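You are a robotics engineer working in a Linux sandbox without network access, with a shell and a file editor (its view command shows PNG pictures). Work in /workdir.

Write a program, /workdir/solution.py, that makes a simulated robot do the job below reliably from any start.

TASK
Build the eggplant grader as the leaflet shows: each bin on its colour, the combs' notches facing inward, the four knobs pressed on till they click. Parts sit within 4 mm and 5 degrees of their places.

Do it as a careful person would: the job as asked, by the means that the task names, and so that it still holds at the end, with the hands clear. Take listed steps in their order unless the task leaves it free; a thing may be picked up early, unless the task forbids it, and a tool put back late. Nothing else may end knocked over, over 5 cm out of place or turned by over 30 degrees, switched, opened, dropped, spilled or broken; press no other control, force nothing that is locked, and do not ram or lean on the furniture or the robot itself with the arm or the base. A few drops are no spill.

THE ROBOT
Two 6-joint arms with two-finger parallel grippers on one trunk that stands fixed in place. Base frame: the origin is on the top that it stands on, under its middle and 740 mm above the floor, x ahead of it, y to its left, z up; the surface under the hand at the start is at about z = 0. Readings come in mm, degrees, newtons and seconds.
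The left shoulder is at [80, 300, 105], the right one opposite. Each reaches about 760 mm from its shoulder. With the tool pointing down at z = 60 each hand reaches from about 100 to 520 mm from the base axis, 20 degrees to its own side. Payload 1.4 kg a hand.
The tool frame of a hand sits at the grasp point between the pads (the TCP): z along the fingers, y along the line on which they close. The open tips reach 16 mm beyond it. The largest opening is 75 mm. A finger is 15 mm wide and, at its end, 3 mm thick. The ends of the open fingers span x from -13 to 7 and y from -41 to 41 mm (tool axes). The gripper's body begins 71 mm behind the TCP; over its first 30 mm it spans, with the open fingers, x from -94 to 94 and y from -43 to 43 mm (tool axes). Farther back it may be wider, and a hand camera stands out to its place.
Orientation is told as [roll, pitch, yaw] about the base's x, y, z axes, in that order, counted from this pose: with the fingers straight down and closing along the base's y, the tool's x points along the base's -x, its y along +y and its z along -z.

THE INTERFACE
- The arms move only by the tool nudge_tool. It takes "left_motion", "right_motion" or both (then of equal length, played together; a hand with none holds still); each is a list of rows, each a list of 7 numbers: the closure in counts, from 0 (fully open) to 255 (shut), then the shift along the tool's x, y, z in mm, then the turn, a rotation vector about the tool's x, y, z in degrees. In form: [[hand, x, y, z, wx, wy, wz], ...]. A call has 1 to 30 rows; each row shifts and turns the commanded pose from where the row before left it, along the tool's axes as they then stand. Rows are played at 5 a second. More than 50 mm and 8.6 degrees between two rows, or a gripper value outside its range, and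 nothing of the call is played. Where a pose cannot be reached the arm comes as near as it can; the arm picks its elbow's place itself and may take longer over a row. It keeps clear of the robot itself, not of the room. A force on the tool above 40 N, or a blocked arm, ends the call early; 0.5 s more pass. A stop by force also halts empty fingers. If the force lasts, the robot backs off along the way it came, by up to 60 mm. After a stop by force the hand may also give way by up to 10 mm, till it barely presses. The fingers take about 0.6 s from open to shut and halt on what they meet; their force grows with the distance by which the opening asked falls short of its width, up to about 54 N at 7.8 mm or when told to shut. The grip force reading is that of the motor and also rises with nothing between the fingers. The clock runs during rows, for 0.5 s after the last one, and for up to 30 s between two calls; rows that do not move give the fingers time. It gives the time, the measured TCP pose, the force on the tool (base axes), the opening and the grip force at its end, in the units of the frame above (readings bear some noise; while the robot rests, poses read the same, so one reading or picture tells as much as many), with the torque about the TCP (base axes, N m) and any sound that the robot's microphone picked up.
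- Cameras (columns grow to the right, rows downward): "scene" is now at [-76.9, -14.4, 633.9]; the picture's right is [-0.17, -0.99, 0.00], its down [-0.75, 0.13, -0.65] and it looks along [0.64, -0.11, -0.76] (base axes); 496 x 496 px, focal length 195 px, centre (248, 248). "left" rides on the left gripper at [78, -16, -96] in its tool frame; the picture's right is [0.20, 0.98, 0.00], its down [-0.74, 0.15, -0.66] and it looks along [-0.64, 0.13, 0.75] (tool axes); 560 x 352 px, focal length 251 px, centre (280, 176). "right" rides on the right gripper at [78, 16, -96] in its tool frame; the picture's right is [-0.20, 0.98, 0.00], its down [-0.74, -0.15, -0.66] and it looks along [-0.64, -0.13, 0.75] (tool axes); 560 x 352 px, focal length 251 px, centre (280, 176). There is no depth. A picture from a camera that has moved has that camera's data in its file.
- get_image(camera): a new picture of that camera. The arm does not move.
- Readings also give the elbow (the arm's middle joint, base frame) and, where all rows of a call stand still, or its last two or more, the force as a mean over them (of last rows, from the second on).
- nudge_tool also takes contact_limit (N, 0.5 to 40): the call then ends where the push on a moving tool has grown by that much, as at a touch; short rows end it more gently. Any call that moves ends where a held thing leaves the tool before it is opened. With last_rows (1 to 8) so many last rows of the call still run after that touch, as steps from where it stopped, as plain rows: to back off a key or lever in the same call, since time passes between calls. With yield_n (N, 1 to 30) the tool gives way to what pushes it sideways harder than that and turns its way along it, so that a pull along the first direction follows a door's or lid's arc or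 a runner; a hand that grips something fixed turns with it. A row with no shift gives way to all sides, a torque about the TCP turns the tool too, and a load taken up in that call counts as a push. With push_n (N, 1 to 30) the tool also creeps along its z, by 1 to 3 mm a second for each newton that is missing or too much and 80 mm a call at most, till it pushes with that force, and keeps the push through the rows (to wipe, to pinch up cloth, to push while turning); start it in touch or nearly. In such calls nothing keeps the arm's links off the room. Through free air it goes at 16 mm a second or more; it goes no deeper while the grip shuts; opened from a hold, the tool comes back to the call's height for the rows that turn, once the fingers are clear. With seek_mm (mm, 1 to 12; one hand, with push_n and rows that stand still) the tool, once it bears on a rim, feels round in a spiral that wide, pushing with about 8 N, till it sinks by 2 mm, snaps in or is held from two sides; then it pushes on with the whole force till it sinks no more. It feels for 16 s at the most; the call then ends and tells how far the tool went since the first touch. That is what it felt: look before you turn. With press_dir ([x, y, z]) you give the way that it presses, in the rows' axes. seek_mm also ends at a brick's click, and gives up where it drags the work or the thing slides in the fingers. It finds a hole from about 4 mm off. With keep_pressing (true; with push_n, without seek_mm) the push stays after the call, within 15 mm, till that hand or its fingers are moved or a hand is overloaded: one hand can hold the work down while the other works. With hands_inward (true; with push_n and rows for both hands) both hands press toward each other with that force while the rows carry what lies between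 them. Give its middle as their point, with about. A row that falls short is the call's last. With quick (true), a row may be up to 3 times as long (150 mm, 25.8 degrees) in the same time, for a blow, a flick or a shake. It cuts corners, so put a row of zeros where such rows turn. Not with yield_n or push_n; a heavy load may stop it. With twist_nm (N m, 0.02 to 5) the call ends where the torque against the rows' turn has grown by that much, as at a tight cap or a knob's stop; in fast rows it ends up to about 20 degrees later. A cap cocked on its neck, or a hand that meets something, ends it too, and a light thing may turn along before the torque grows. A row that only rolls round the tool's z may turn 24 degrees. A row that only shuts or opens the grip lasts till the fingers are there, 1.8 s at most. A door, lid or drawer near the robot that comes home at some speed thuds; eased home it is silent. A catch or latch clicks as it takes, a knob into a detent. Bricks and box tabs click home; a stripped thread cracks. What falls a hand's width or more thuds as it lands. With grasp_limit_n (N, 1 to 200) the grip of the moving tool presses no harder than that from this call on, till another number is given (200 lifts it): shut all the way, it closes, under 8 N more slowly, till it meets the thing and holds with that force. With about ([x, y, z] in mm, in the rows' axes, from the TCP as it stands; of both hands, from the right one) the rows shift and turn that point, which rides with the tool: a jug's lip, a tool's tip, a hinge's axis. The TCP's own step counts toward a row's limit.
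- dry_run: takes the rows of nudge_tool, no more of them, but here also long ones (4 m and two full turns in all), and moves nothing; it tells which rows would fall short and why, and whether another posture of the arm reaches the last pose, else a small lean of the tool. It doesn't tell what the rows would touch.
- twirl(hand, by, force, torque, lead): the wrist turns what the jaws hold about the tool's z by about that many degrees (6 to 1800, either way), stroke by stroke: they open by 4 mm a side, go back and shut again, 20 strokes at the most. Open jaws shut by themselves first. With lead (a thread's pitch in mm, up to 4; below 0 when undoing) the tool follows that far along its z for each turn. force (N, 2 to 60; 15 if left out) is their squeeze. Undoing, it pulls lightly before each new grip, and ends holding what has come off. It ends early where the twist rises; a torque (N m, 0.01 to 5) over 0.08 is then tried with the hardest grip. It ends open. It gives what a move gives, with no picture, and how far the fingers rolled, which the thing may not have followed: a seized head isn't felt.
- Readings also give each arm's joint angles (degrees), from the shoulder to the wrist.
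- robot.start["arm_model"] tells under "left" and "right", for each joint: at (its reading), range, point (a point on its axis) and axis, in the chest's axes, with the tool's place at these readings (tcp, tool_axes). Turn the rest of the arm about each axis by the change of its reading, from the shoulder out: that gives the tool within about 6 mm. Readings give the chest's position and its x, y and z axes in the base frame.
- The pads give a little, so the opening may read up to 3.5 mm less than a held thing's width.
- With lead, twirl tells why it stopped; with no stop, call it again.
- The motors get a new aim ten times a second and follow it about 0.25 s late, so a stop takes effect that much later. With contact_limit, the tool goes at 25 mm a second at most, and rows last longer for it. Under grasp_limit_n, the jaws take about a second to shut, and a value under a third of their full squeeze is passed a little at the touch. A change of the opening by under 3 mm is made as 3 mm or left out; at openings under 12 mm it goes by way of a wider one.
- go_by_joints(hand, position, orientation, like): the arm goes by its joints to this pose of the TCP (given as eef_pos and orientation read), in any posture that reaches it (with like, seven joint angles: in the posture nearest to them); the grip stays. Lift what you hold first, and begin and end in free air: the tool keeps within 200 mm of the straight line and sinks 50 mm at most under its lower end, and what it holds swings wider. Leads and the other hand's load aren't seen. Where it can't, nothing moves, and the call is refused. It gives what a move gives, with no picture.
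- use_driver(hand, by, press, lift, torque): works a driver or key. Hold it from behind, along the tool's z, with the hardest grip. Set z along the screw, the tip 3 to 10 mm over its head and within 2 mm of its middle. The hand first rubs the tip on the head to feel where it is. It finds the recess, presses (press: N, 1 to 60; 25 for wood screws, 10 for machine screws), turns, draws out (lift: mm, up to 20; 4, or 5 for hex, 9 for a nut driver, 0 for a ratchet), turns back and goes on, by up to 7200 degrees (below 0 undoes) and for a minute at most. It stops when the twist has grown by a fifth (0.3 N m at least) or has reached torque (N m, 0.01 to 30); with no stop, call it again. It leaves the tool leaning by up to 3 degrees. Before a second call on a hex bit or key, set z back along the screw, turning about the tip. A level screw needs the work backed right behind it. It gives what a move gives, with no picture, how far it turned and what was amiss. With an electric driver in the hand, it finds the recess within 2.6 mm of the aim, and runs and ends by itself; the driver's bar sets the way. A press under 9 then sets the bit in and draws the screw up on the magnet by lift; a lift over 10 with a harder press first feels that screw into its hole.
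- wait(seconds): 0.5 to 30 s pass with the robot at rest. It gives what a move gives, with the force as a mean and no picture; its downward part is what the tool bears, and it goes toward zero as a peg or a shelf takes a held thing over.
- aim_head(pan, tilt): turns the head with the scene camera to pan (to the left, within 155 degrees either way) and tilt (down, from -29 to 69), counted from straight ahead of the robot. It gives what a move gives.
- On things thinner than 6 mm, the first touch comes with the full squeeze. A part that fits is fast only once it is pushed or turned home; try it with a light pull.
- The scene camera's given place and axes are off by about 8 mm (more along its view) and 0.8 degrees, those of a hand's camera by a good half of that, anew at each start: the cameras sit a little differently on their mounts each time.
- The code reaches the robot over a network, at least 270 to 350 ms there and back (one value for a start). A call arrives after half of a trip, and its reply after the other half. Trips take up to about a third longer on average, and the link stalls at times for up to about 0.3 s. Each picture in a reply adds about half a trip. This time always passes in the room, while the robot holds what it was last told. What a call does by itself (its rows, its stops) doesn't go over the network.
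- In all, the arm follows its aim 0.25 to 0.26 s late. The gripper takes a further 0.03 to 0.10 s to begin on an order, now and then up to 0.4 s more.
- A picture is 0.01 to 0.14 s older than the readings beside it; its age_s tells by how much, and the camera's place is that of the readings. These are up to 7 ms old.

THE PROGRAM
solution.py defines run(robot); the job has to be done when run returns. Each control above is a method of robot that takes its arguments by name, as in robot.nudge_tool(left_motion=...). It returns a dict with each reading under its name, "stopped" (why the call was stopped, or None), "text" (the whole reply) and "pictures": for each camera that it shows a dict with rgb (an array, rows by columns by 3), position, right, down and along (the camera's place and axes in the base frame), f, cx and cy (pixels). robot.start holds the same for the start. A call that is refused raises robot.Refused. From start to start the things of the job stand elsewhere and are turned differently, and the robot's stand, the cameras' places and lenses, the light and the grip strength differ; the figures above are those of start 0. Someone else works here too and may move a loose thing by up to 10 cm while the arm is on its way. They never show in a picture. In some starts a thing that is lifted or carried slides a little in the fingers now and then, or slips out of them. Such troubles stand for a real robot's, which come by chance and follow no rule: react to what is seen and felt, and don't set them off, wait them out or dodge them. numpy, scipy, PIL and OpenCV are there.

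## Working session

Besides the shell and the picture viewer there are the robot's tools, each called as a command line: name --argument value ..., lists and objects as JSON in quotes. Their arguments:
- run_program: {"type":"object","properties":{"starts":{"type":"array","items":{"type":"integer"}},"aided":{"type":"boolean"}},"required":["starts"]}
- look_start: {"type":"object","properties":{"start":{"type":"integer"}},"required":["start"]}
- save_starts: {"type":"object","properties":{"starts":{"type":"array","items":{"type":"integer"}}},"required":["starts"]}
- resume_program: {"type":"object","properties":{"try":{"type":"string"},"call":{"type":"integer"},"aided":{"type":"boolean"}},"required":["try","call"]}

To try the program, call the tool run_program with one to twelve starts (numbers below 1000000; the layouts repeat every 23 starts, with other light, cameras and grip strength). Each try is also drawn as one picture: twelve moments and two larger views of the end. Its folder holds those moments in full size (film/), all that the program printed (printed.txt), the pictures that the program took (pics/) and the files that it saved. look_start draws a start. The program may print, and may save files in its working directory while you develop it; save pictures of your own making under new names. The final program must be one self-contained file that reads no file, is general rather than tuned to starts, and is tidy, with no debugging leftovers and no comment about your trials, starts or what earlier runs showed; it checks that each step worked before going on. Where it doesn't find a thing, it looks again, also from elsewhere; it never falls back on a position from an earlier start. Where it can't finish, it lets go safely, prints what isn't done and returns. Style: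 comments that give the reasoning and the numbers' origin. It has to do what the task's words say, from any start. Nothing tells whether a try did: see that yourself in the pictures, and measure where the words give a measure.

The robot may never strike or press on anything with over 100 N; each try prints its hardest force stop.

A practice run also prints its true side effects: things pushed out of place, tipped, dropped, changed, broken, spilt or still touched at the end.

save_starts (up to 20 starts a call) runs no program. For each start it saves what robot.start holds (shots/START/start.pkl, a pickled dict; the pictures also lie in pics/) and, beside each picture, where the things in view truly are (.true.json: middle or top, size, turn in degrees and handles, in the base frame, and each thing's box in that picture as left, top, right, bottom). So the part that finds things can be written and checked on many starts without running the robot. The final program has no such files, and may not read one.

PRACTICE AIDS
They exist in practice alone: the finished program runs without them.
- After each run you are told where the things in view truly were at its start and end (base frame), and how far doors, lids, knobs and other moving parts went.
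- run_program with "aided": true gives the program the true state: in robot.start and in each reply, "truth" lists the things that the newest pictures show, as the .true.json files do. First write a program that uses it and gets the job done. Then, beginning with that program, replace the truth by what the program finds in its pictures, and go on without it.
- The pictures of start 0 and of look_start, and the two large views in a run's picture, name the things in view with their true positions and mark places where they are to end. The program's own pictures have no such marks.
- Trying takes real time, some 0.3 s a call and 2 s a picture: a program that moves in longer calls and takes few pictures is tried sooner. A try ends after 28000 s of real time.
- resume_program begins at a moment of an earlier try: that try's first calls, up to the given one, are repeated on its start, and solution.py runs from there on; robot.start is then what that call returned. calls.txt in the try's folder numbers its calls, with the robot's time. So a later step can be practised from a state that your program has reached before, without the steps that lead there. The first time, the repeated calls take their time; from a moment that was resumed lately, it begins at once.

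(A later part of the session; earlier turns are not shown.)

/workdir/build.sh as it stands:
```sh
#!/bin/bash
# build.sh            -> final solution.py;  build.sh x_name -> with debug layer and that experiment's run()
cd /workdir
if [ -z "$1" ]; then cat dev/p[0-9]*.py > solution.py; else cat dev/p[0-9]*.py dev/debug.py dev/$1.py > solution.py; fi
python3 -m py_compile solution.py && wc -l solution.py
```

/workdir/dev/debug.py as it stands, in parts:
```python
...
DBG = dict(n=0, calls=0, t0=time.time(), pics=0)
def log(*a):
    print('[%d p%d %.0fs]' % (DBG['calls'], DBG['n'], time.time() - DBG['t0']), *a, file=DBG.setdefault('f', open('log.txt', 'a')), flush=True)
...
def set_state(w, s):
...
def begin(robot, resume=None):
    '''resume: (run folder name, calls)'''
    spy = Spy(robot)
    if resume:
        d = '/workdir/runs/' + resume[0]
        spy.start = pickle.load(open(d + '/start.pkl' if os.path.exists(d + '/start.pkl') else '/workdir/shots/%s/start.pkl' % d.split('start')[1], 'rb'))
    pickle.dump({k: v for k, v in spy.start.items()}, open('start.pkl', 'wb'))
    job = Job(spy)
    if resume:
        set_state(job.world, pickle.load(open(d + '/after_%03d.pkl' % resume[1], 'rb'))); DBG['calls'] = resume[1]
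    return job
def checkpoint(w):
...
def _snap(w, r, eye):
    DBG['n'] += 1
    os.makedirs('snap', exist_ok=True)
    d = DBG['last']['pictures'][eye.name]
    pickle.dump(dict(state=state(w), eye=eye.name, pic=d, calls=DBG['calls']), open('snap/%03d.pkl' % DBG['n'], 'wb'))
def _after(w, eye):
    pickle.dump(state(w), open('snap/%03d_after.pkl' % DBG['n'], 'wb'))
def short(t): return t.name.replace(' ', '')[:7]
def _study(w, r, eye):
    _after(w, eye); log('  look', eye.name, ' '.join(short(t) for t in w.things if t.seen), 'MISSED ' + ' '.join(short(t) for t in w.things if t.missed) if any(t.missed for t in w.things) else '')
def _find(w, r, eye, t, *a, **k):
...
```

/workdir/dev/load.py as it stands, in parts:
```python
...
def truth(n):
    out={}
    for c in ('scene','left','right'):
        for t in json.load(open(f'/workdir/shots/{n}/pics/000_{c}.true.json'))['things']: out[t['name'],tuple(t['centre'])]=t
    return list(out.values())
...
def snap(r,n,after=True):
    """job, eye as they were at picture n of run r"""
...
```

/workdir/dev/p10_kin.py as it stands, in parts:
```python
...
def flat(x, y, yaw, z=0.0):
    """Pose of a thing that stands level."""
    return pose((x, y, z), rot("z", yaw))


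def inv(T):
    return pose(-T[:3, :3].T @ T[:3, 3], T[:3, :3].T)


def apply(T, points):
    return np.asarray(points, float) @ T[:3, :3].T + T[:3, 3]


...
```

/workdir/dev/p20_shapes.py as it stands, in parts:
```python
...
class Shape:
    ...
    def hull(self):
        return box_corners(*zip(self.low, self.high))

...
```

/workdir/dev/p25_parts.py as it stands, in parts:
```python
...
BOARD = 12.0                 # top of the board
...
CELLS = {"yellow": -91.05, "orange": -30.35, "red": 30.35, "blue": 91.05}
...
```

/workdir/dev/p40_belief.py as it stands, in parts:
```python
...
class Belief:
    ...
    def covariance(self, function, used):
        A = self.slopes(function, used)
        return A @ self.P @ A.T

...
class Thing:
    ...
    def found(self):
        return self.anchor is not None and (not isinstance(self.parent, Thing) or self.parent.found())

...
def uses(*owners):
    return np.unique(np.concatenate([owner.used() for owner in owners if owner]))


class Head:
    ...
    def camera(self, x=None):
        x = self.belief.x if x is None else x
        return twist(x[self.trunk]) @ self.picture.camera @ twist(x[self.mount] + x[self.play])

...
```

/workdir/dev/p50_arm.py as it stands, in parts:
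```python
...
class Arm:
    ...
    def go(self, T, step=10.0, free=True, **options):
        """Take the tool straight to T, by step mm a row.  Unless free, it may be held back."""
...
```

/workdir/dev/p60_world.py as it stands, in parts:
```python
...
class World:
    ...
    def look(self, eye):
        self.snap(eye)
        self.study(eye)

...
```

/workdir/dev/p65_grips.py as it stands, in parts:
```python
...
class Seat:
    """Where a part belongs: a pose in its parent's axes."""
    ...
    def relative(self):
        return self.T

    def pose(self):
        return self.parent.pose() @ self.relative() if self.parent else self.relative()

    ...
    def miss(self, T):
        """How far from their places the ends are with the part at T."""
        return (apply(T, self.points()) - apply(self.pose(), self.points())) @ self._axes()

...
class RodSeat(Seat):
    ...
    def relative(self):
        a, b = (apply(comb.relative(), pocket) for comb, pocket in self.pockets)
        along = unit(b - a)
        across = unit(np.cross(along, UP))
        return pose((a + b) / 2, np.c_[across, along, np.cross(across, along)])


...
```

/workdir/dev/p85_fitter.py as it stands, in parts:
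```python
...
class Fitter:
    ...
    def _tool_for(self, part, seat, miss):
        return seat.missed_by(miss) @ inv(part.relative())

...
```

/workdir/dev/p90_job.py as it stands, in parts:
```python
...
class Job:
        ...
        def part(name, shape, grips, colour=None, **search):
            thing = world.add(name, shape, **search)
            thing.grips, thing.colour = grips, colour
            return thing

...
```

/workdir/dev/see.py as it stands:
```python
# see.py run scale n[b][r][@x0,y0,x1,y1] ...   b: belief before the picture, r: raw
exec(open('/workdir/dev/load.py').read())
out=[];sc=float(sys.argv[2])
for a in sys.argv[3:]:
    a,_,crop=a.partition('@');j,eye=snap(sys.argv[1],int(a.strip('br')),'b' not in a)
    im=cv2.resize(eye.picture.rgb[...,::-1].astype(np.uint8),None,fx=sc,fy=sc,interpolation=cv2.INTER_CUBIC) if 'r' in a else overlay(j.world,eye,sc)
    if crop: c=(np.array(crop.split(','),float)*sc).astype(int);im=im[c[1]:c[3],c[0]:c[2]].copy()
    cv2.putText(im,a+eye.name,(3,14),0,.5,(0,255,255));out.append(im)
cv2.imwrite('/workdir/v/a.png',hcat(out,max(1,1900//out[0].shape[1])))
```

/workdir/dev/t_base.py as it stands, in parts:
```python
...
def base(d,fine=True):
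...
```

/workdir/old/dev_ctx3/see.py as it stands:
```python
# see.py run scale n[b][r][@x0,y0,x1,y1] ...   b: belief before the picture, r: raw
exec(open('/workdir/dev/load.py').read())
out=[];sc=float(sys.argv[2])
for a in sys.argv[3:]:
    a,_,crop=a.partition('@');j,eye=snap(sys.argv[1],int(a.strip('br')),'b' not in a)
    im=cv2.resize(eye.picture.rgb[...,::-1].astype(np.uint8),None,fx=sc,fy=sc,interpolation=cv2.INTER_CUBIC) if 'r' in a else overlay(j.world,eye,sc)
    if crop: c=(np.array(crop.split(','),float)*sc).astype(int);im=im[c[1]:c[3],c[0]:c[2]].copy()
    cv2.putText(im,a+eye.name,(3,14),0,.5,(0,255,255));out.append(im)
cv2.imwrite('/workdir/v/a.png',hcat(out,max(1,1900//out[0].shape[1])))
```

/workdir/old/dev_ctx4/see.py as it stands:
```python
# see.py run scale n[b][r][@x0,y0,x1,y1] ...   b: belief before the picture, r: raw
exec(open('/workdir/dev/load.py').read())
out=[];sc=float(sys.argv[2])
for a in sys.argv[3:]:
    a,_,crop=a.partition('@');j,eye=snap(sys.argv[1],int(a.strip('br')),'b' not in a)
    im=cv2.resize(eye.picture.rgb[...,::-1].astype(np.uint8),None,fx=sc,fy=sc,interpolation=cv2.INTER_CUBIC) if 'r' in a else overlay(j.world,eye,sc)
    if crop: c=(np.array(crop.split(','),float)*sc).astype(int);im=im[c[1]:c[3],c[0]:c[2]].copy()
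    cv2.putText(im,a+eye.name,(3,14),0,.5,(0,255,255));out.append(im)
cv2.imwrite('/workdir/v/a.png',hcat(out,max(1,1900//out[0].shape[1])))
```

View /workdir/v/a.png

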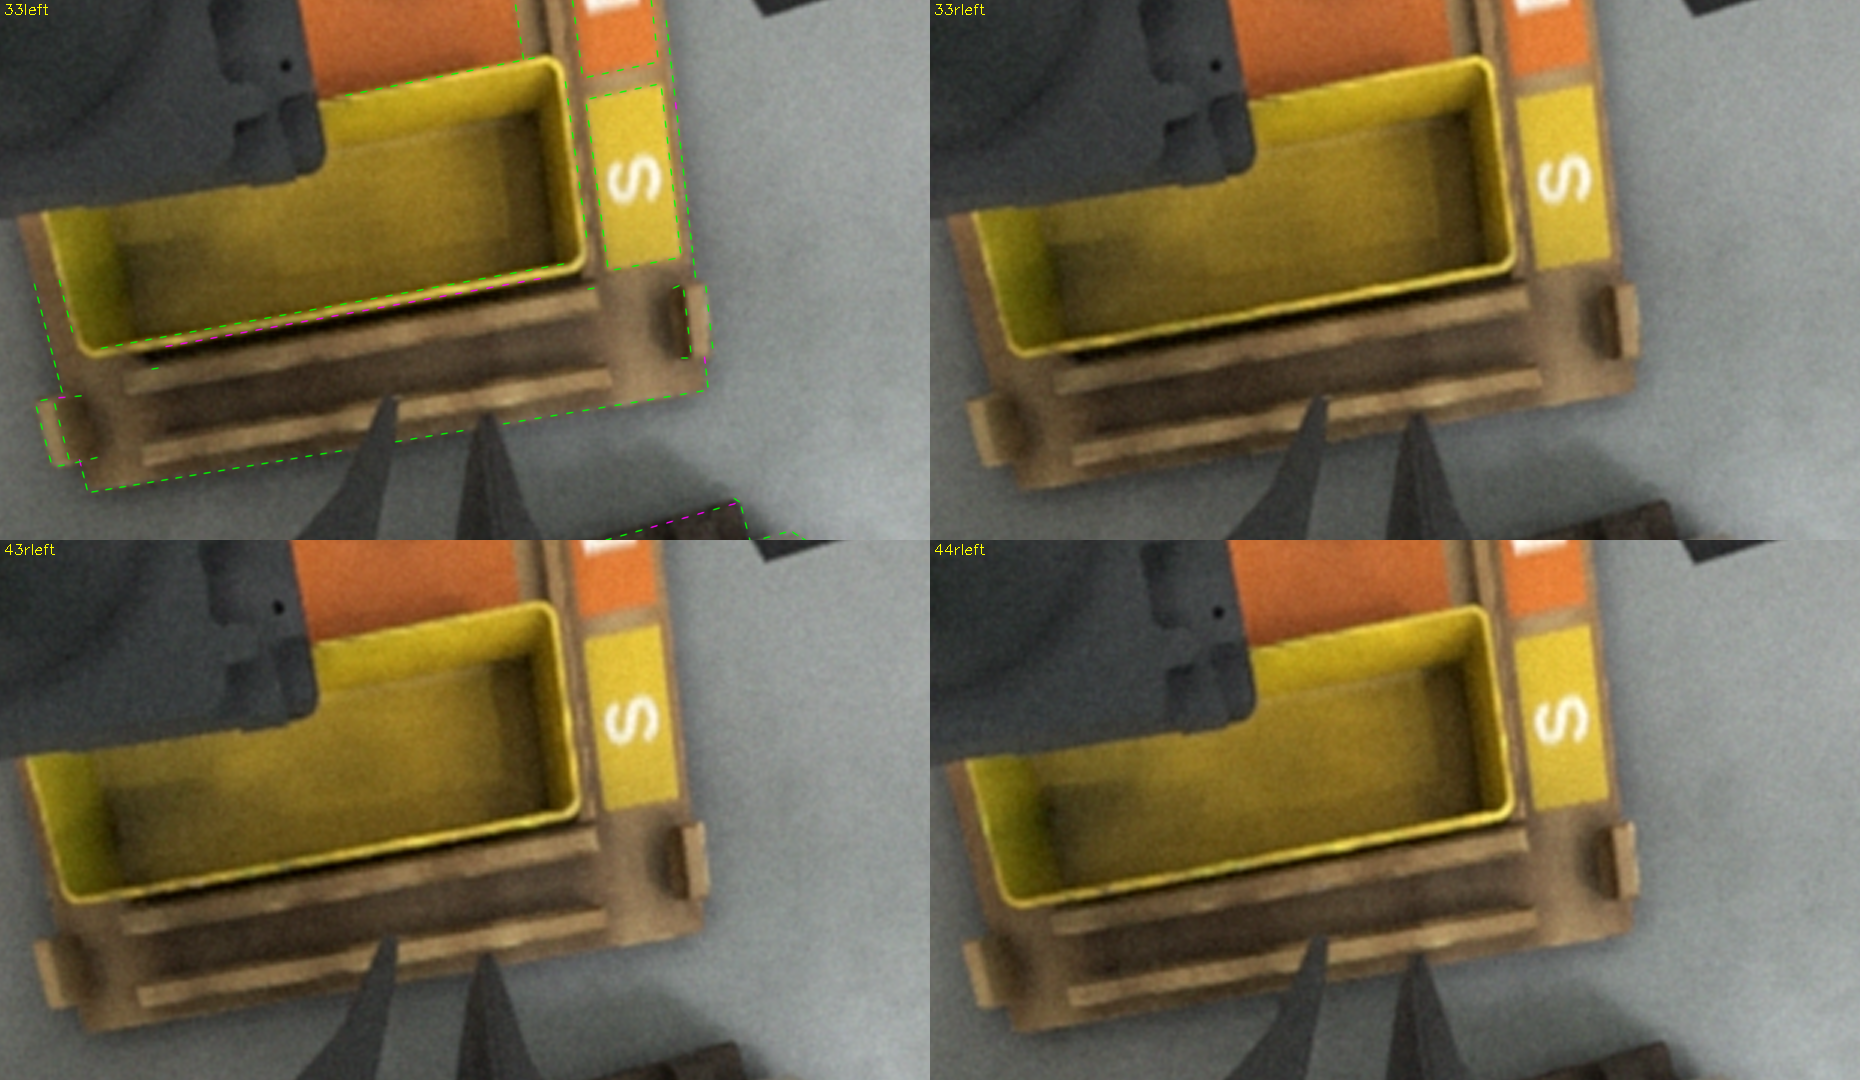

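```bash
cd /workdir; cat > dev/t_evo.py <<'EOF'
# t_evo.py run from to thing_index : pose of that thing in the base's axes before/after each picture
exec(open('/workdir/dev/load.py').read())
r=sys.argv[1];k=int(sys.argv[4])
for n in range(int(sys.argv[2]),int(sys.argv[3])+1):
    out=[]
    for after in (False,True):
        j,eye=snap(r,n,after);t=j.world.things[k]
        T=inv(j.base.pose())@t.pose()
        e=Rotation.from_matrix(T[:3,:3]).as_euler('xyz',degrees=True)
        out.append(np.r_[T[:3,3],e])
    C=j.world.belief.covariance(lambda x:(inv(j.base.pose(x))@t.pose(x))[:3,3],uses(t,j.base))
    print(n,eye.name[0],out[1],'d',out[1]-out[0],'sd',np.sqrt(np.diag(C)),'grasp',t.relative()[:3,3],'cam',eye.picture.camera[:3,3],(inv(j.base.pose())@eye.camera())[:3,3])
EOF
python3 dev/t_evo.py 14 23 45 2
```

```text
23 r [ 322.87 -122.51   29.38   -0.16    0.07   -7.35] d [ 0.17 -0.36 -0.16 -0.16 -0.18  0.23] sd [0.46 0.72 0.32] grasp [ 4.25 26.11 38.38] cam [ 130.4 -440.1  155.4] [ 320.28 -212.88  147.8 ]
24 r [-91.24   1.63  54.24  -0.1   -0.44  -0.29] d [ 0.18  0.05 -0.16 -0.12 -0.34 -0.03] sd [0.35 0.79 0.25] grasp [ 4.46 25.95 38.43] cam [251.5 -36.8 182.2] [-83.16 -88.49 172.51]
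25 l [-91.67   2.48  54.47  -0.03  -0.49  -0.26] d [ 0.11  0.4   0.07 -0.01 -0.08 -0.04] sd [0.26 0.2  0.18] grasp [ 4.15 25.9  38.46] cam [270.1  19.8 283.9] [-141.64  -50.05  278.45]
26 r [-89.69   0.88  26.74   2.74  -0.31   0.03] d [ 0.07 -0.18 -0.02 -0.11 -0.03  0.01] sd [0.26 0.34 0.18] grasp [ 4.25 25.86 38.51] cam [244.1 -38.9 149.6] [-80.54 -95.37 140.23]
27 l [-89.69   1.07  26.76   2.74  -0.36   0.01] d [-0.    0.19  0.02 -0.01 -0.04 -0.02] sd [0.23 0.18 0.16] grasp [ 4.11 25.85 38.53] cam [270.   19.7 283.8] [-141.36  -49.99  278.41]
28 l [-92.15   1.98  23.14   3.6    0.13  -0.02] d [-0.54 -0.32  0.71  0.14  0.05  0.04] sd [0.28 0.2  0.33] grasp [ 4.17 25.82 38.33] cam [270.   19.7 283.7] [-141.38  -50.04  278.3 ]
29 l [-92.12   2.19  22.77   3.46  -0.04   0.04] d [-0.35 -0.19  0.39  0.06  0.06  0.03] sd [0.27 0.2  0.33] grasp [ 4.24 25.82 38.19] cam [270.   19.6 283.5] [-141.31  -50.16  278.07]
30 l [-92.19   1.36  18.84   3.55   0.27  -0.06] d [-0.62 -0.7   0.76  0.42  0.04 -0.02] sd [0.33 0.31 0.51] grasp [ 4.27 25.85 37.58] cam [270.   19.6 283.4] [-141.19  -50.16  277.98]
31 l [-91.63   2.88  21.72   3.33   0.04  -0.09] d [-0.36 -0.1  -0.02 -0.31 -0.    0.01] sd [0.31 0.29 0.46] grasp [ 4.27 25.85 37.63] cam [269.7  19.6 283.3] [-141.26  -50.41  277.86]
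32 l [-90.69   2.63  22.86   3.34  -0.09  -0.12] d [ 0.26  0.28  0.08 -0.09 -0.03 -0.08] sd [0.3  0.28 0.43] grasp [ 4.25 25.83 37.56] cam [269.7  19.6 283.2] [-141.23  -50.62  277.72]
33 l [-91.4    1.58  19.05   2.96   0.08   0.03] d [-0.23 -0.53  0.43 -0.06 -0.01  0.  ] sd [0.34 0.35 0.56] grasp [ 4.56 25.83 37.11] cam [269.7  19.6 283.2] [-141.18  -50.67  277.69]
34 l [-90.99   2.85  22.5    3.34  -0.03   0.04] d [-0.04  0.45 -0.04 -0.12 -0.02 -0.06] sd [0.3  0.31 0.48] grasp [ 4.38 25.83 37.23] cam [269.7  19.5 283. ] [-141.08  -50.82  277.53]
35 l [-92.76   1.78  18.94   2.85   0.25   0.07] d [-0.53 -0.71  0.37 -0.07  0.01  0.07] sd [0.33 0.35 0.59] grasp [ 4.66 25.85 36.86] cam [269.7  19.5 283. ] [-141.16  -50.92  277.59]
36 l [-91.2    2.85  22.85   3.4    0.11   0.04] d [-0.36 -0.23 -0.1  -0.04 -0.05  0.02] sd [0.3  0.31 0.49] grasp [ 4.71 25.85 36.96] cam [269.7  19.5 283. ] [-141.13  -50.93  277.52]
37 l [-90.41   3.16  22.55   3.41  -0.21   0.07] d [-0.08 -0.    0.02 -0.1  -0.04 -0.  ] sd [0.28 0.29 0.44] grasp [ 4.7  25.84 36.94] cam [269.7  19.5 282.9] [-141.17  -51.    277.45]
38 l [-91.67   2.07  19.54   3.05   0.31   0.07] d [-0.52 -0.6   0.25 -0.03 -0.04  0.11] sd [0.33 0.35 0.57] grasp [ 4.88 25.86 36.69] cam [269.7  19.5 282.9] [-141.15  -51.06  277.43]
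39 l [-90.46   2.37  21.66   3.33   0.08   0.01] d [-0.07 -0.09 -0.23 -0.14 -0.04  0.  ] sd [0.3  0.31 0.47] grasp [ 4.94 25.86 36.88] cam [269.9  19.4 282.7] [-141.04  -51.05  277.33]
40 l [-90.56   2.15  19.31   2.96   0.41  -0.04] d [-0.16 -0.1   0.09 -0.05 -0.05  0.01] sd [0.34 0.36 0.58] grasp [ 4.88 25.86 36.83] cam [269.9  19.4 282.6] [-141.06  -51.1   277.31]
41 l [-89.86   3.52  22.98   3.67   0.28  -0.05] d [ 0.    0.28 -0.05  0.11 -0.05 -0.06] sd [0.29 0.31 0.48] grasp [ 4.79 25.86 36.92] cam [269.9  19.4 282.5] [-140.98  -51.18  277.21]
42 l [-90.25   3.06  19.98   3.56   0.33  -0.03] d [-0.09  0.14  0.38  0.1  -0.03 -0.  ] sd [0.32 0.36 0.56] grasp [ 4.56 25.86 36.6 ] cam [269.9  19.4 282.5] [-140.99  -51.24  277.16]
43 l [-93.16   3.13  22.9    3.1   -0.08  -0.14] d [ 0.66  0.23 -0.31 -0.47 -0.01 -0.13] sd [0.31 0.32 0.53] grasp [ 4.64 25.83 36.7 ] cam [269.9  19.3 282.5] [-140.95  -51.25  277.08]
44 l [-96.86   0.71  22.66  -0.09   0.97   0.54] d [-2.43 -1.49  3.21 -3.28  0.65  0.26] sd [0.25 0.34 0.61] grasp [ 4.47 26.02 34.07] cam [269.9  19.3 282.4] [-141.01  -51.37  277.  ]
45 l [-97.46   1.1   20.08  -1.54   1.16   0.47] d [-2.07 -4.14  2.21 -5.16  0.48  0.28] sd [0.26 0.35 0.65] grasp [ 6.59 26.17 31.6 ] cam [269.8  19.  282.2] [-140.75  -51.41  276.75]
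```

View /workdir/runs/014_start0/film.png

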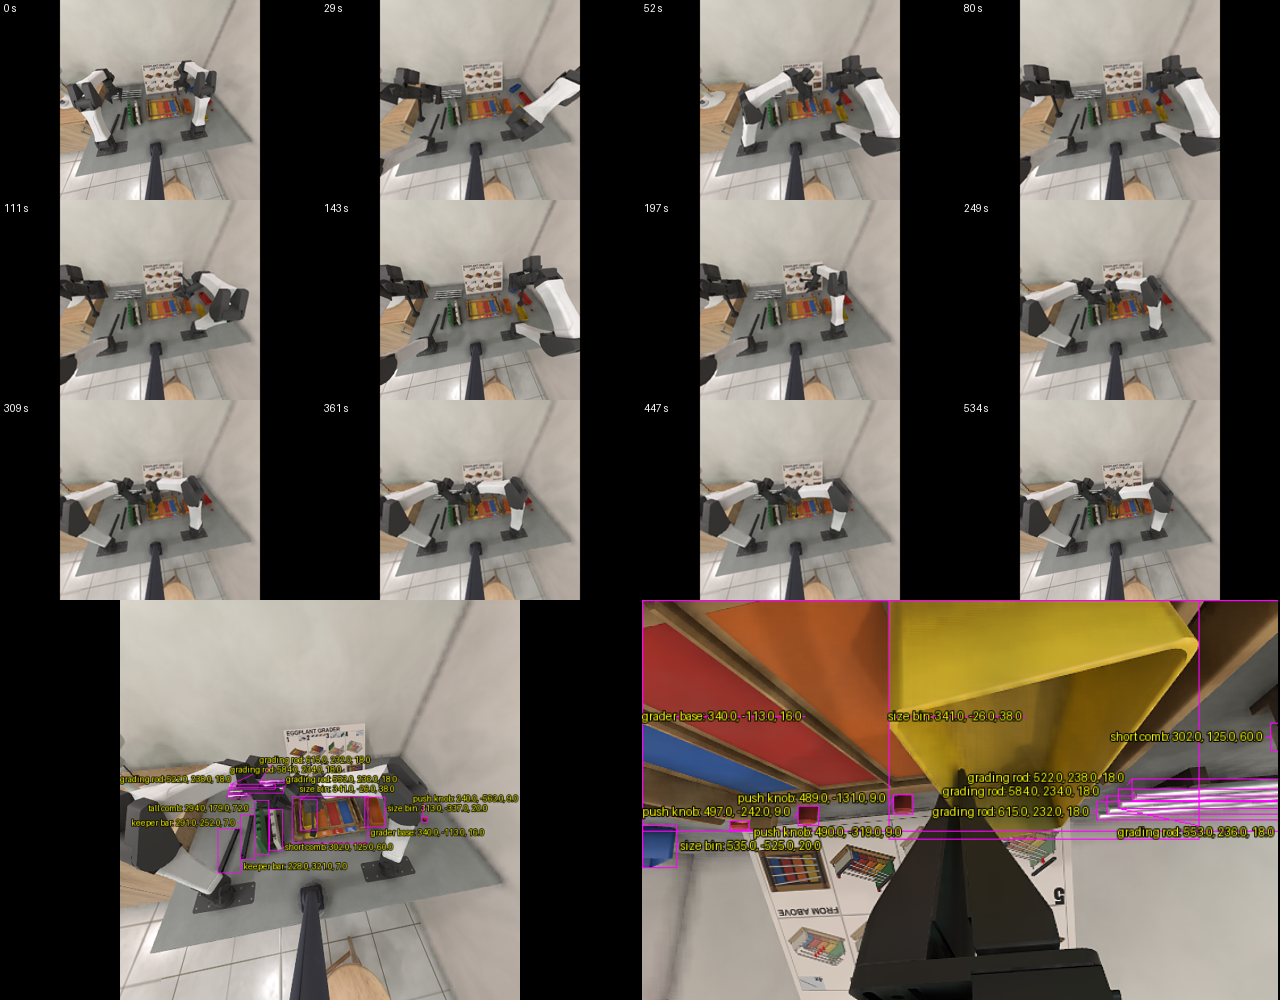

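```bash
cd /workdir; python3 - <<'EOF'
p='dev/debug.py'
s=open(p).read()
s=s.replace("""        set_state(job.world, pickle.load(open(d + '/after_%03d.pkl' % resume[1], 'rb'))); DBG['calls'] = resume[1]
""","""        f = d + ('/after_%03d.pkl' % resume[1] if len(resume) == 2 else '/snap/%03d_after.pkl' % resume[2])
        set_state(job.world, pickle.load(open(f, 'rb'))); DBG['calls'] = resume[1]
""")
s=s.replace("pic=d, calls=DBG['calls'])","pic=d, calls=DBG['calls'], truth=DBG['last'].get('truth'))")
s=s.replace("""def _study(w, r, eye):
    _after(w, eye); log(""","""TRUE_NAME = {'bin': 'size bin', 'comb': ('tall comb', 'short comb'), 'rod': 'grading rod', 'bar': 'keeper bar', 'knob': 'push knob'}
def versus(w, part, truth):
    '''true middle in the base's axes, estimate minus truth'''
    if isinstance(truth, dict): truth = truth.get('things')
    for t in truth or []:
        if t['name'] == 'grader base': DBG['base'] = t
    if not truth or 'base' not in DBG or not part.found(): return ''
    B = flat(*DBG['base']['centre'][:2], DBG['base']['yaw']); mine = inv(w.things[1].pose()) @ part.pose()
    mid = apply(mine, (part.shape.low + part.shape.high) / 2)
    c = [(np.linalg.norm(apply(inv(B), t['centre']) - mid), i) for i, t in enumerate(truth) if t['name'] in TRUE_NAME[part.name.split()[-1]]]
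    if not c or min(c)[0] > 40: return ''
    t = truth[min(c)[1]]; true = apply(inv(B), t['centre'])
    zs = apply(mine, part.shape.hull())[:, 2]
    return 'TRUE %s z%s tilt %s | est-true %s z %.1f %.1f' % (true, t['foot_top_z'], t['tilt'], mid - true, zs.min(), zs.max())
def _study(w, r, eye):
    for a in w.arms:
        if a.held: DBG['part'] = a.held
    v = versus(w, DBG['part'], DBG['last'].get('truth')) if 'part' in DBG else ''
    if v: log('        ', v)
    _after(w, eye); log(""")
open(p,'w').write(s)
EOF
cat > dev/x_land.py <<'EOF'
def run(robot):
    job = begin(robot, ('014_start0', 92, 30))
    w = job.world; f = job.fitter; part = job.bins[0]; arm, eye = w.arms[1], w.arms[0]
    seat = Seat(job.base, flat(CELLS['yellow'], 0, 0, BOARD), 4.0, [((0, y, 0), job.base) for y in (-75.3, 75.3)], (1.0, 3.0), 2.5)
    try:
        w.look(eye); log(seat.miss(part.pose()).ravel()); print(str(DBG['last'].get('truth'))[:600])
        for x, y in ((-3, 2.5), (0, 8), (-3, 8), (3, 8), (0, 2.5)):
            arm.go(f._tool_for(part, seat, np.array([(x, y, 9), (x, y, 18)])), step=4)
            arm.go(f._tool_for(part, seat, np.array([(x, y, 7), (x, y, 16)])), step=4)
            w.look(eye); log('hover', seat.miss(part.pose()).ravel())
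            arm.go(f._tool_for(part, seat, np.array([(x, y, -2), (x, y, 7)])), step=2.5, free=False)
            log('read ', seat.miss(part.pose()).ravel())
            w.look(arm); w.look(eye); log('sunk ', seat.miss(part.pose()).ravel())
    except Exception:
        print(traceback.format_exc()[-500:])
EOF
./build.sh x_land
```

```text
2511 solution.py
```

resume_program --try "014_start0" --call 92 --aided true

```text
start 0: the program ran to its end; ended at 294 s after 31 calls; force stops 0; side effects: gr bin yellow is still touched; picture: runs/015_start0/film.png
truly, at the start (base frame, mm): grader base middle [340.0, -113.0, 16.0], turned -90.0 degrees; size bin middle [221.0, -436.0, 20.0], turned 83.0 degrees; size bin middle [313.0, -337.0, 20.0], turned -99.0 degrees; size bin middle [372.0, -554.0, 20.0], turned -86.0 degrees; size bin middle [535.0, -525.0, 20.0], turned 28.0 degrees; tall comb middle [294.0, 179.0, 72.0], turned -82.0 degrees; keeper bar middle [291.0, 252.0, 7.0], turned -93.0 degrees; short comb middle [302.0, 125.0, 60.0], turned -82.0 degrees; keeper bar middle [228.0, 321.0, 7.0], turned 79.0 degrees; grading rod middle [522.0, 238.0, 18.0], turned 176.0 degrees; grading rod middle [553.0, 236.0, 18.0], turned 176.0 degrees; grading rod middle [584.0, 234.0, 18.0], turned 176.0 degrees; grading rod middle [615.0, 232.0, 18.0], turned 176.0 degrees; push knob middle [490.0, -319.0, 9.0], turned 126.0 degrees; push knob middle [240.0, -563.0, 9.0], turned 131.0 degrees; push knob middle [489.0, -131.0, 9.0], turned 65.0 degrees
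truly, at the end (base frame, mm): grader base middle [340.0, -113.0, 16.0], turned -90.0 degrees; size bin middle [343.0, -23.0, 38.0], turned 90.0 degrees; size bin middle [313.0, -337.0, 20.0], turned -99.0 degrees; size bin middle [372.0, -554.0, 20.0], turned -86.0 degrees; size bin middle [535.0, -525.0, 20.0], turned 28.0 degrees; tall comb middle [294.0, 179.0, 72.0], turned -82.0 degrees; keeper bar middle [291.0, 252.0, 7.0], turned -93.0 degrees; short comb middle [302.0, 125.0, 60.0], turned -82.0 degrees; keeper bar middle [228.0, 321.0, 7.0], turned 79.0 degrees; grading rod middle [522.0, 238.0, 18.0], turned 176.0 degrees; grading rod middle [553.0, 236.0, 18.0], turned 176.0 degrees; grading rod middle [584.0, 234.0, 18.0], turned 176.0 degrees; grading rod middle [615.0, 232.0, 18.0], turned 176.0 degrees; push knob middle [490.0, -319.0, 9.0], turned 126.0 degrees; push knob middle [240.0, -563.0, 9.0], turned 131.0 degrees; push knob middle [489.0, -131.0, 9.0], turned 65.0 degrees
[{'name': 'grader base', 'centre': [340.0, -113.0, 16.0], 'size': [326.0, 228.0, 32.0], 'yaw': -90.0, 'tilt': 0, 'foot_top_z': [0.0, 32.0]}, {'name': 'size bin', 'centre': [340.0, -22.0, 37.0], 'size': [56.0, 151.0, 40.0], 'yaw': 90.0, 'tilt': 4, 'foot_top_z': [12.0, 62.0]}, {'name': 'size bin', 'centre': [313.0, -337.0, 20.0], 'size': [56.0, 151.0, 40.0], 'yaw': -99.0, 'tilt': 0, 'foot_top_z': [0.0, 40.0]}, {'name': 'size bin', 'centre': [372.0, -554.0, 20.0], 'size': [56.0, 151.0, 40.0], 'yaw': -86.0, 'tilt': 0, 'foot_top_z': [0.0, 40.0]}, {'name': 'size bin', 'centre': [535.0, -525.0, 20.0]
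```

```bash
cd /workdir; grep -v "look " runs/015_start0/log.txt | cut -c1-150
```

```text
[93 p1 156s]          TRUE [-91.   0.  37.] z[12.0, 62.0] tilt 4 | est-true [-1.2  0.   1.9] z 14.3 63.6
[93 p1 156s] [-1.3  1.4  2.4 -1.1  1.1 11.5]
[94 p1 158s]     go right True err [-0.6 -1.3 -0.4 -0.1 -0.3 -0. ] F [-0.8 -0.4 -1.2] w 2.2
[95 p1 159s]     go right True err [ 0.1 -0.   0.8  0.1 -0.1 -0.1] F [-1.4 -0.8 -0.6] w 2.2
[96 p2 160s]          TRUE [-93.   2.  42.] z[17.0, 68.0] tilt 4 | est-true [-2.7 -0.6  3.7] z 22.8 68.5
[96 p2 160s] hover [-4.9  2.1 11.3 -5.2  2.  16. ]
[97 p2 163s]     go right True err [0.2 0.3 5.9 0.8 0.6 0.1] F [1.7 0.7 2.8] w 2.2
[97 p2 163s] read  [-3.8  2.3  5.  -3.9  2.2 12.5]
[98 p3 164s]          TRUE [-93.   1.  38.] z[12.0, 65.0] tilt 5 | est-true [-0.5  0.2  0.7] z 13.5 63.9
[99 p4 166s]          TRUE [-93.   1.  38.] z[12.0, 65.0] tilt 5 | est-true [-0.5  0.3  0.7] z 13.5 64.0
[99 p4 166s] sunk  [-2.5  2.7  1.8 -2.8  2.4 11.7]
[100 p4 168s]     go right True err [ 1.  -0.1  0.2  0.1  0.1  0.2] F [-1.1 -0.9 -1.4] w 2.2
[101 p4 169s]     go right True err [ 0.4  0.7 -0.5 -0.1 -0.1  0. ] F [-1.7 -1.  -0.8] w 2.2
[102 p5 170s]          TRUE [-90.   7.  42.] z[15.0, 69.0] tilt 5 | est-true [-1.4 -0.   1.2] z 18.5 67.9
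[102 p5 170s] hover [-0.4  8.4  6.6 -0.3  8.1 15.9]
[103 p5 173s]     go right True err [-1.4  1.6  3.1  0.7  0.4  0. ] F [2.1 0.8 2.7] w 2.2
[103 p5 173s] read  [-2.1  6.4  1.9 -2.1  6.2  9.9]
[104 p6 175s]          TRUE [-92.   5.  37.] z[12.0, 62.0] tilt 4 | est-true [-1.2 -0.5  0.3] z 13.2 61.5
[105 p7 177s]          TRUE [-92.   5.  37.] z[12.0, 62.0] tilt 4 | est-true [-1.2 -0.5  0.5] z 13.3 61.7
[105 p7 177s] sunk  [-2.3  5.6  1.6 -2.5  5.4  9.5]
[106 p7 179s]     go right True err [-0.6 -0.4  0.1  0.4  0.5  0.1] F [-1.  -1.2  0.3] w 2.2
[107 p7 181s]     go right True err [-0.3 -0.6 -1.5 -0.2 -0.3 -0.3] F [ 0.2 -0.1  0.3] w 2.2
[108 p8 182s]          TRUE [-92.   7.  41.] z[14.0, 68.0] tilt 5 | est-true [-1.2 -0.5  1.2] z 17.3 67.1
[108 p8 182s] hover [-2.5  8.   5.3 -1.7  7.7 15.1]
[109 p8 184s]     go right True err [-1.3 -0.1  3.9  0.3  0.1  0.1] F [ 0.3 -0.4  1.1] w 2.2
[109 p8 184s] read  [-3.1  6.6  2.2 -3.2  6.4 10.8]
[110 p9 185s]          TRUE [-93.   5.  38.] z[12.0, 64.0] tilt 4 | est-true [-1.   0.1  0.2] z 13.7 62.6
[111 p10 187s]          TRUE [-93.   5.  38.] z[12.0, 64.0] tilt 4 | est-true [-1.1  0.2  0.2] z 13.7 62.7
[111 p10 187s] sunk  [-3.1  6.5  1.8 -3.1  6.3 10.6]
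[112 p10 190s]     go right True err [-0.3 -0.7  0.4 -0.1  0.2 -0. ] F [-0.6 -1.6 -1.4] w 2.2
[113 p10 191s]     go right True err [-0.9  0.1 -1.1  0.   0.1  0.2] F [ 0.2 -0.1 -0.4] w 2.2
[114 p11 192s]          TRUE [-87.   5.  41.] z[15.0, 67.0] tilt 5 | est-true [-1.6 -0.7  1.1] z 17.7 66.4
[114 p11 192s] hover [ 2.9  5.6  5.8  2.   5.4 14.4]
[115 p11 195s]     go right True err [ 0.9  1.   3.7  0.3 -0.1 -0.1] F [0.7 0.6 1. ] w 2.2
[115 p11 195s] read  [ 1.7  9.   1.7  2.   8.7 10.9]
[116 p12 196s]          TRUE [-89.   8.  38.] z[12.0, 64.0] tilt 5 | est-true [-1.  -0.9  0.3] z 13.7 62.9
[117 p13 198s]          TRUE [-89.   8.  38.] z[12.0, 64.0] tilt 4 | est-true [-1.  -1.   0.3] z 13.7 62.9
[117 p13 198s] sunk  [ 1.   8.3  1.7  1.   8.1 10.9]
[118 p13 200s]     go right True err [ 0.5 -0.3  0.6 -0.2  0.2 -0.1] F [ 0.6 -0.2 -1.5] w 2.2
[119 p13 201s]     go right True err [ 0.5  0.1  1.7  0.2 -0.1 -0.1] F [ 0.7  1.2 -0.1] w 2.2
[120 p14 202s]          TRUE [-90.   2.  45.] z[18.0, 71.0] tilt 5 | est-true [-1.1  0.1  0.6] z 20.9 70.3
[120 p14 202s] hover [-0.3  3.5  9.   0.2  3.2 18.3]
[121 p14 205s]     go right True err [ 0.5  0.7  4.1  0.1 -0.3 -0.1] F [ 0.1 -0.6  0.7] w 2.2
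[121 p14 205s] read  [-0.9  3.3  1.8 -0.7  3.  11.6]
[122 p15 206s]          TRUE [-90.   3.  38.] z[12.0, 65.0] tilt 5 | est-true [-0.9 -1.   0.5] z 13.6 63.3
[123 p16 208s]          TRUE [-90.   3.  38.] z[12.0, 64.0] tilt 5 | est-true [-0.9 -0.7  0.5] z 13.8 63.3
[123 p16 208s] sunk  [-0.1  3.8  1.8  0.4  3.5 11.4]
```

```bash
cd /workdir; python3 dev/see.py 15 5 2@135,20,325,135 2r@135,20,325,135; cp v/a.png v/b.png;  python3 dev/see.py 15 3 3; python3 -c "
import cv2,numpy as np
a=cv2.imread('v/b.png');b=cv2.imread('v/a.png')[:800]
M=np.zeros((a.shape[0]+b.shape[0],max(a.shape[1],b.shape[1]),3),np.uint8);M[:a.shape[0],:a.shape[1]]=a;M[a.shape[0]:,:b.shape[1]]=b;cv2.imwrite('v/c.png',M)"
```

```text
(no output)
```

View /workdir/v/c.png

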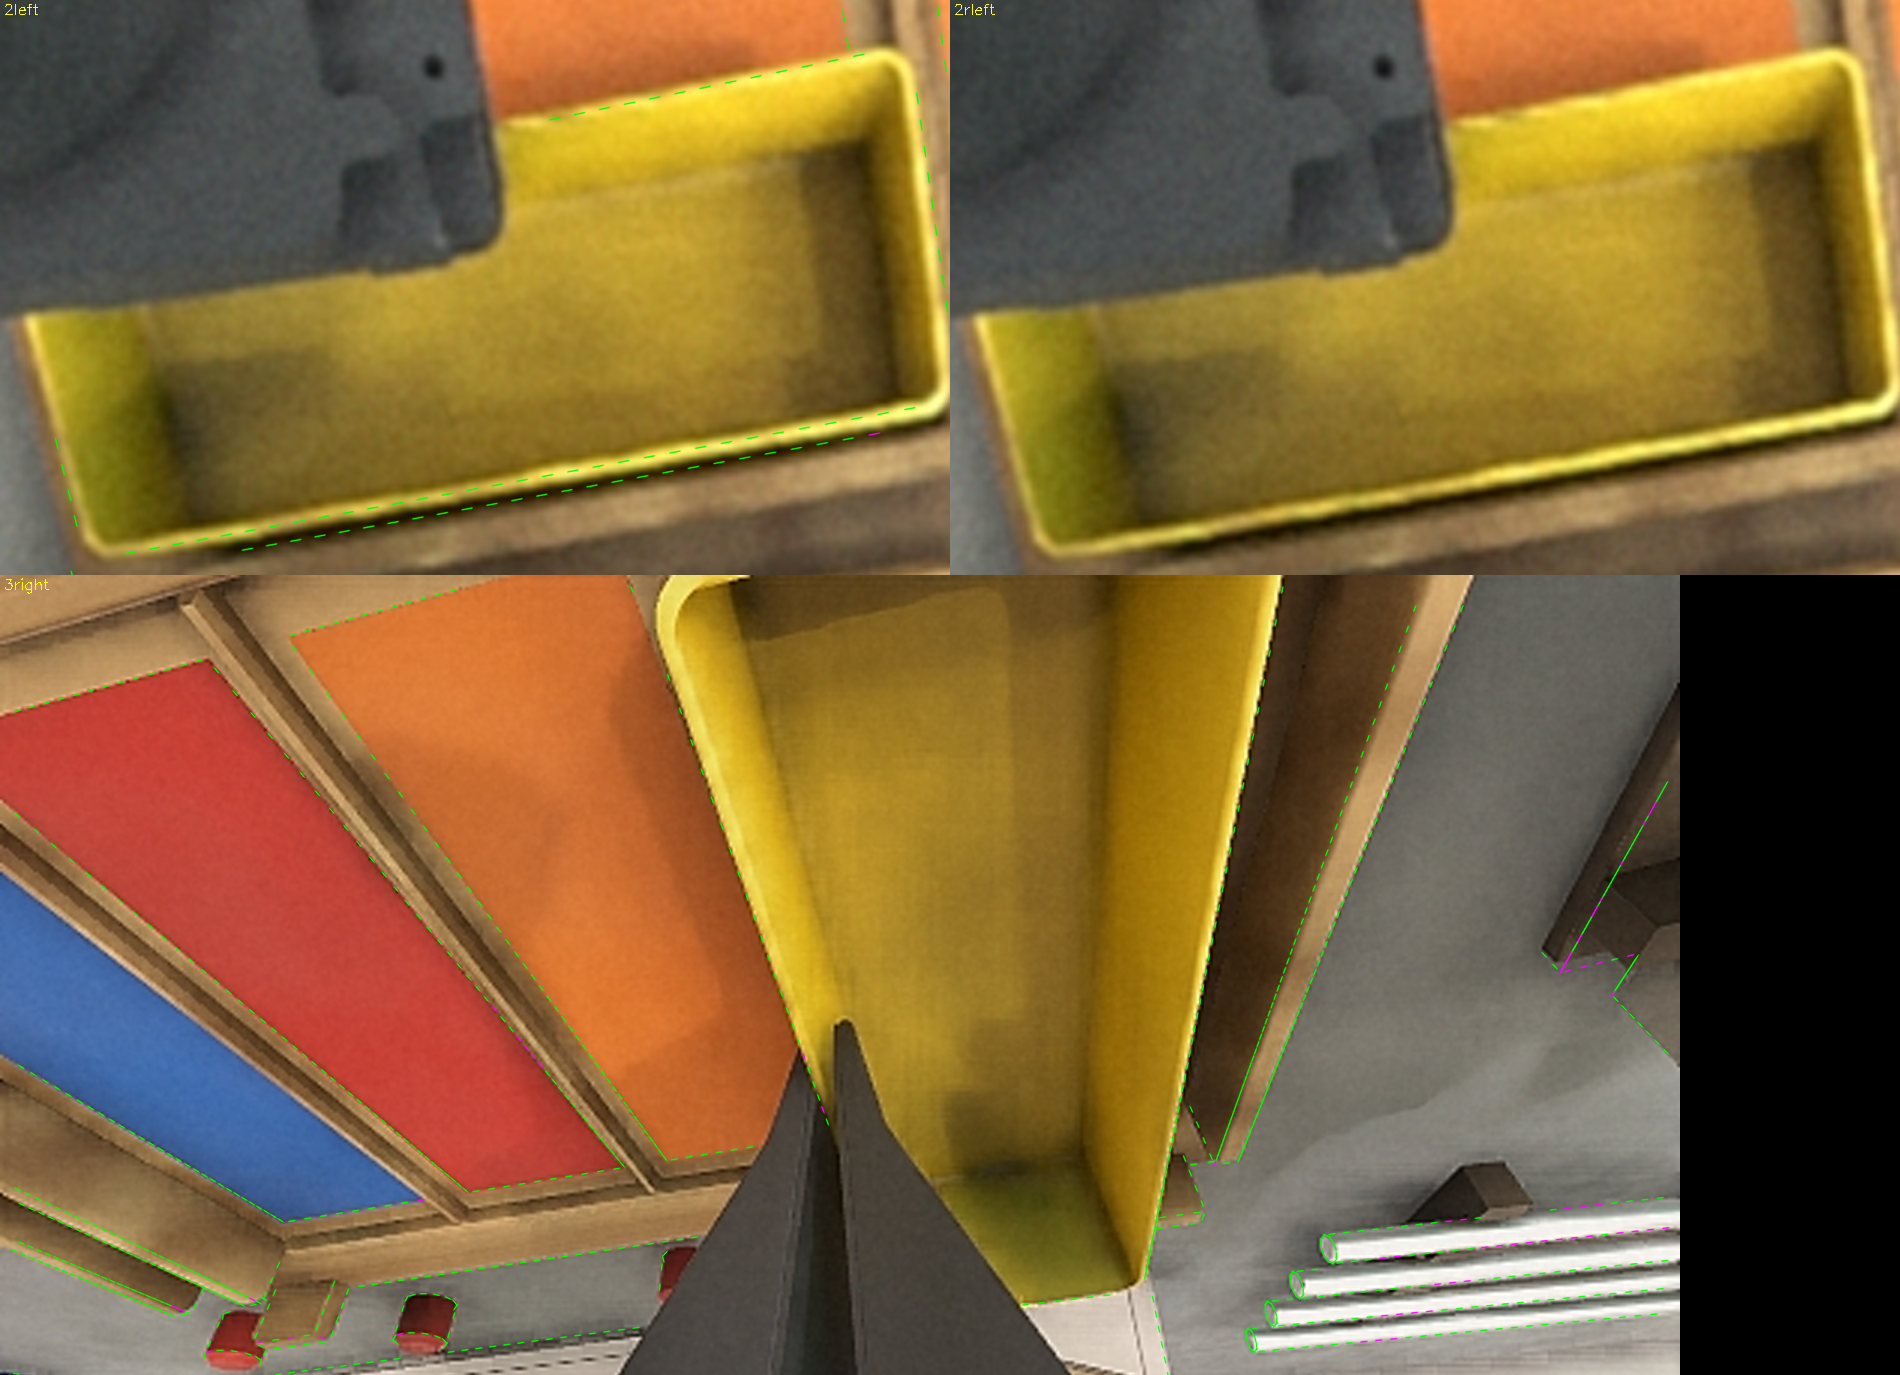

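```bash
cd /workdir; cat > dev/x_land.py <<'EOF'
def run(robot):
    job = begin(robot, ('014_start0', 80, 27))
    w = job.world; f = job.fitter; part = job.bins[0]; arm, eye = w.arms[1], w.arms[0]
    seat = Seat(job.base, flat(CELLS['yellow'], 0, 0, BOARD), 4.0, [((0, y, 0), job.base) for y in (-75.3, 75.3)], (1.0, 3.0), 2.5)
    try:
        for x, y in ((0, 0), (2, 0), (3.5, 0), (5, 0), (7, 0), (-3, 0), (-1, 2), (-1, 3.5), (-1, 5), (-1, 7), (-1, -2), (-1, -4), (-1, -6)):
            for k in range(2): arm.go(f._tool_for(part, seat, np.array([(x, y, 9)] * 2)), step=4)
            arm.go(f._tool_for(part, seat, np.array([(x, y, -1.5)] * 2)), step=2.5, free=False)
            w.look(arm); log('sunk ', x, y, seat.miss(part.pose()).ravel())
    except Exception:
        print(traceback.format_exc()[-500:])
EOF
./build.sh x_land
```

```text
2507 solution.py
```

resume_program --try "014_start0" --call 80 --aided true

```text
start 0: the program ran to its end; ended at 320 s after 52 calls; force stops 0; side effects: gr bin yellow is still touched; picture: runs/016_start0/film.png
truly, at the start (base frame, mm): grader base middle [340.0, -113.0, 16.0], turned -90.0 degrees; size bin middle [221.0, -436.0, 20.0], turned 83.0 degrees; size bin middle [313.0, -337.0, 20.0], turned -99.0 degrees; size bin middle [372.0, -554.0, 20.0], turned -86.0 degrees; size bin middle [535.0, -525.0, 20.0], turned 28.0 degrees; tall comb middle [294.0, 179.0, 72.0], turned -82.0 degrees; keeper bar middle [291.0, 252.0, 7.0], turned -93.0 degrees; short comb middle [302.0, 125.0, 60.0], turned -82.0 degrees; keeper bar middle [228.0, 321.0, 7.0], turned 79.0 degrees; grading rod middle [522.0, 238.0, 18.0], turned 176.0 degrees; grading rod middle [553.0, 236.0, 18.0], turned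 176.0 degrees; grading rod middle [584.0, 234.0, 18.0], turned 176.0 degrees; grading rod middle [615.0, 232.0, 18.0], turned 176.0 degrees; push knob middle [490.0, -319.0, 9.0], turned 126.0 degrees; push knob middle [240.0, -563.0, 9.0], turned 131.0 degrees; push knob middle [489.0, -131.0, 9.0], turned 65.0 degrees
truly, at the end (base frame, mm): grader base middle [340.0, -113.0, 16.0], turned -90.0 degrees; size bin middle [333.0, -20.0, 37.0], turned 90.0 degrees; size bin middle [313.0, -337.0, 20.0], turned -99.0 degrees; size bin middle [372.0, -554.0, 20.0], turned -86.0 degrees; size bin middle [535.0, -525.0, 20.0], turned 28.0 degrees; tall comb middle [294.0, 179.0, 72.0], turned -82.0 degrees; keeper bar middle [291.0, 252.0, 7.0], turned -93.0 degrees; short comb middle [302.0, 125.0, 60.0], turned -82.0 degrees; keeper bar middle [228.0, 321.0, 7.0], turned 79.0 degrees; grading rod middle [522.0, 238.0, 18.0], turned 176.0 degrees; grading rod middle [553.0, 236.0, 18.0], turned 176.0 degrees; grading rod middle [584.0, 234.0, 18.0], turned 176.0 degrees; grading rod middle [615.0, 232.0, 18.0], turned 176.0 degrees; push knob middle [490.0, -319.0, 9.0], turned 126.0 degrees; push knob middle [240.0, -563.0, 9.0], turned 131.0 degrees; push knob middle [497.0, -242.0, 9.0], turned -43.0 degrees
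```

```bash
cd /workdir; grep -E "TRUE|sunk" runs/016_start0/log.txt | cut -c1-150
```

```text
[84 p1 101s]          TRUE [-91.  -2.  33.] z[12.0, 55.0] tilt 2 | est-true [-0.6 -0.1  0.6] z 13.6 53.7
[84 p1 101s] sunk  0 0 [-0.2 -2.   1.6 -1.  -2.   1.7]
[88 p2 107s]          TRUE [-90.   1.  33.] z[12.0, 54.0] tilt 1 | est-true [-0.5 -0.5  0.8] z 13.5 54.1
[88 p2 107s] sunk  2 0 [0.2 0.6 1.7 0.6 0.6 1.9]
[92 p3 112s]          TRUE [-87.  -1.  37.] z[15.0, 58.0] tilt 2 | est-true [-1.2 -0.1  0.1] z 16.8 57.4
[92 p3 112s] sunk  3.5 0 [ 2.9 -1.1  4.9  2.5 -1.1  5.2]
[96 p4 118s]          TRUE [-86.   0.  36.] z[15.0, 57.0] tilt 2 | est-true [-1.3 -0.5  0.7] z 16.5 57.0
[96 p4 118s] sunk  5 0 [ 3.7 -0.6  4.8  3.6 -0.6  4.6]
[100 p5 123s]          TRUE [-83.   0.  36.] z[15.0, 57.0] tilt 2 | est-true [-0.9 -0.1  0.8] z 16.7 56.9
[100 p5 123s] sunk  7 0 [ 7.2 -0.1  4.9  7.1 -0.1  4.7]
[104 p6 129s]          TRUE [-93.   0.  33.] z[12.0, 54.0] tilt 2 | est-true [-1.3 -0.1  0.3] z 13.0 53.6
[104 p6 129s] sunk  -3 0 [-3.5 -0.1  1.6 -3.  -0.1  1. ]
[108 p7 134s]          TRUE [-92.   1.  33.] z[12.0, 54.0] tilt 2 | est-true [-0.9 -0.3  0.2] z 12.8 53.5
[108 p7 134s] sunk  -1 2 [-2.   0.7  1.4 -1.8  0.6  0.9]
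[112 p8 140s]          TRUE [-94.   7.  36.] z[14.0, 58.0] tilt 1 | est-true [-1.1 -0.6  0.5] z 15.0 58.0
[112 p8 140s] sunk  -1 3.5 [-4.3  6.7  3.4 -4.3  6.7  5.6]
[116 p9 146s]          TRUE [-94.   8.  36.] z[15.0, 58.0] tilt 1 | est-true [-0.6 -0.9  0.9] z 15.5 58.2
[116 p9 146s] sunk  -1 5 [-3.8  7.4  3.8 -3.9  7.3  5.9]
[120 p10 151s]          TRUE [-94.  10.  36.] z[14.0, 58.0] tilt 1 | est-true [-0.5 -0.   0.7] z 14.9 58.5
[120 p10 151s] sunk  -1 7 [-3.5 10.4  3.2 -3.8 10.3  6.1]
[124 p11 157s]          TRUE [-90.  -1.  33.] z[12.0, 54.0] tilt 2 | est-true [-1.3 -1.2  0.5] z 13.3 53.8
[124 p11 157s] sunk  -1 -2 [-0.2 -2.2  1.7 -0.1 -2.2  1.4]
[128 p12 162s]          TRUE [-91.  -3.  33.] z[12.0, 55.0] tilt 2 | est-true [-0.8 -1.   0.7] z 13.3 54.1
[128 p12 162s] sunk  -1 -4 [-0.9 -3.9  1.5 -0.7 -3.9  2. ]
[132 p13 167s]          TRUE [-93.  -7.  37.] z[17.0, 58.0] tilt 1 | est-true [-0.5 -0.6  0.6] z 16.8 58.4
[132 p13 167s] sunk  -1 -6 [-2.7 -7.7  6.  -2.8 -7.7  5.2]
```

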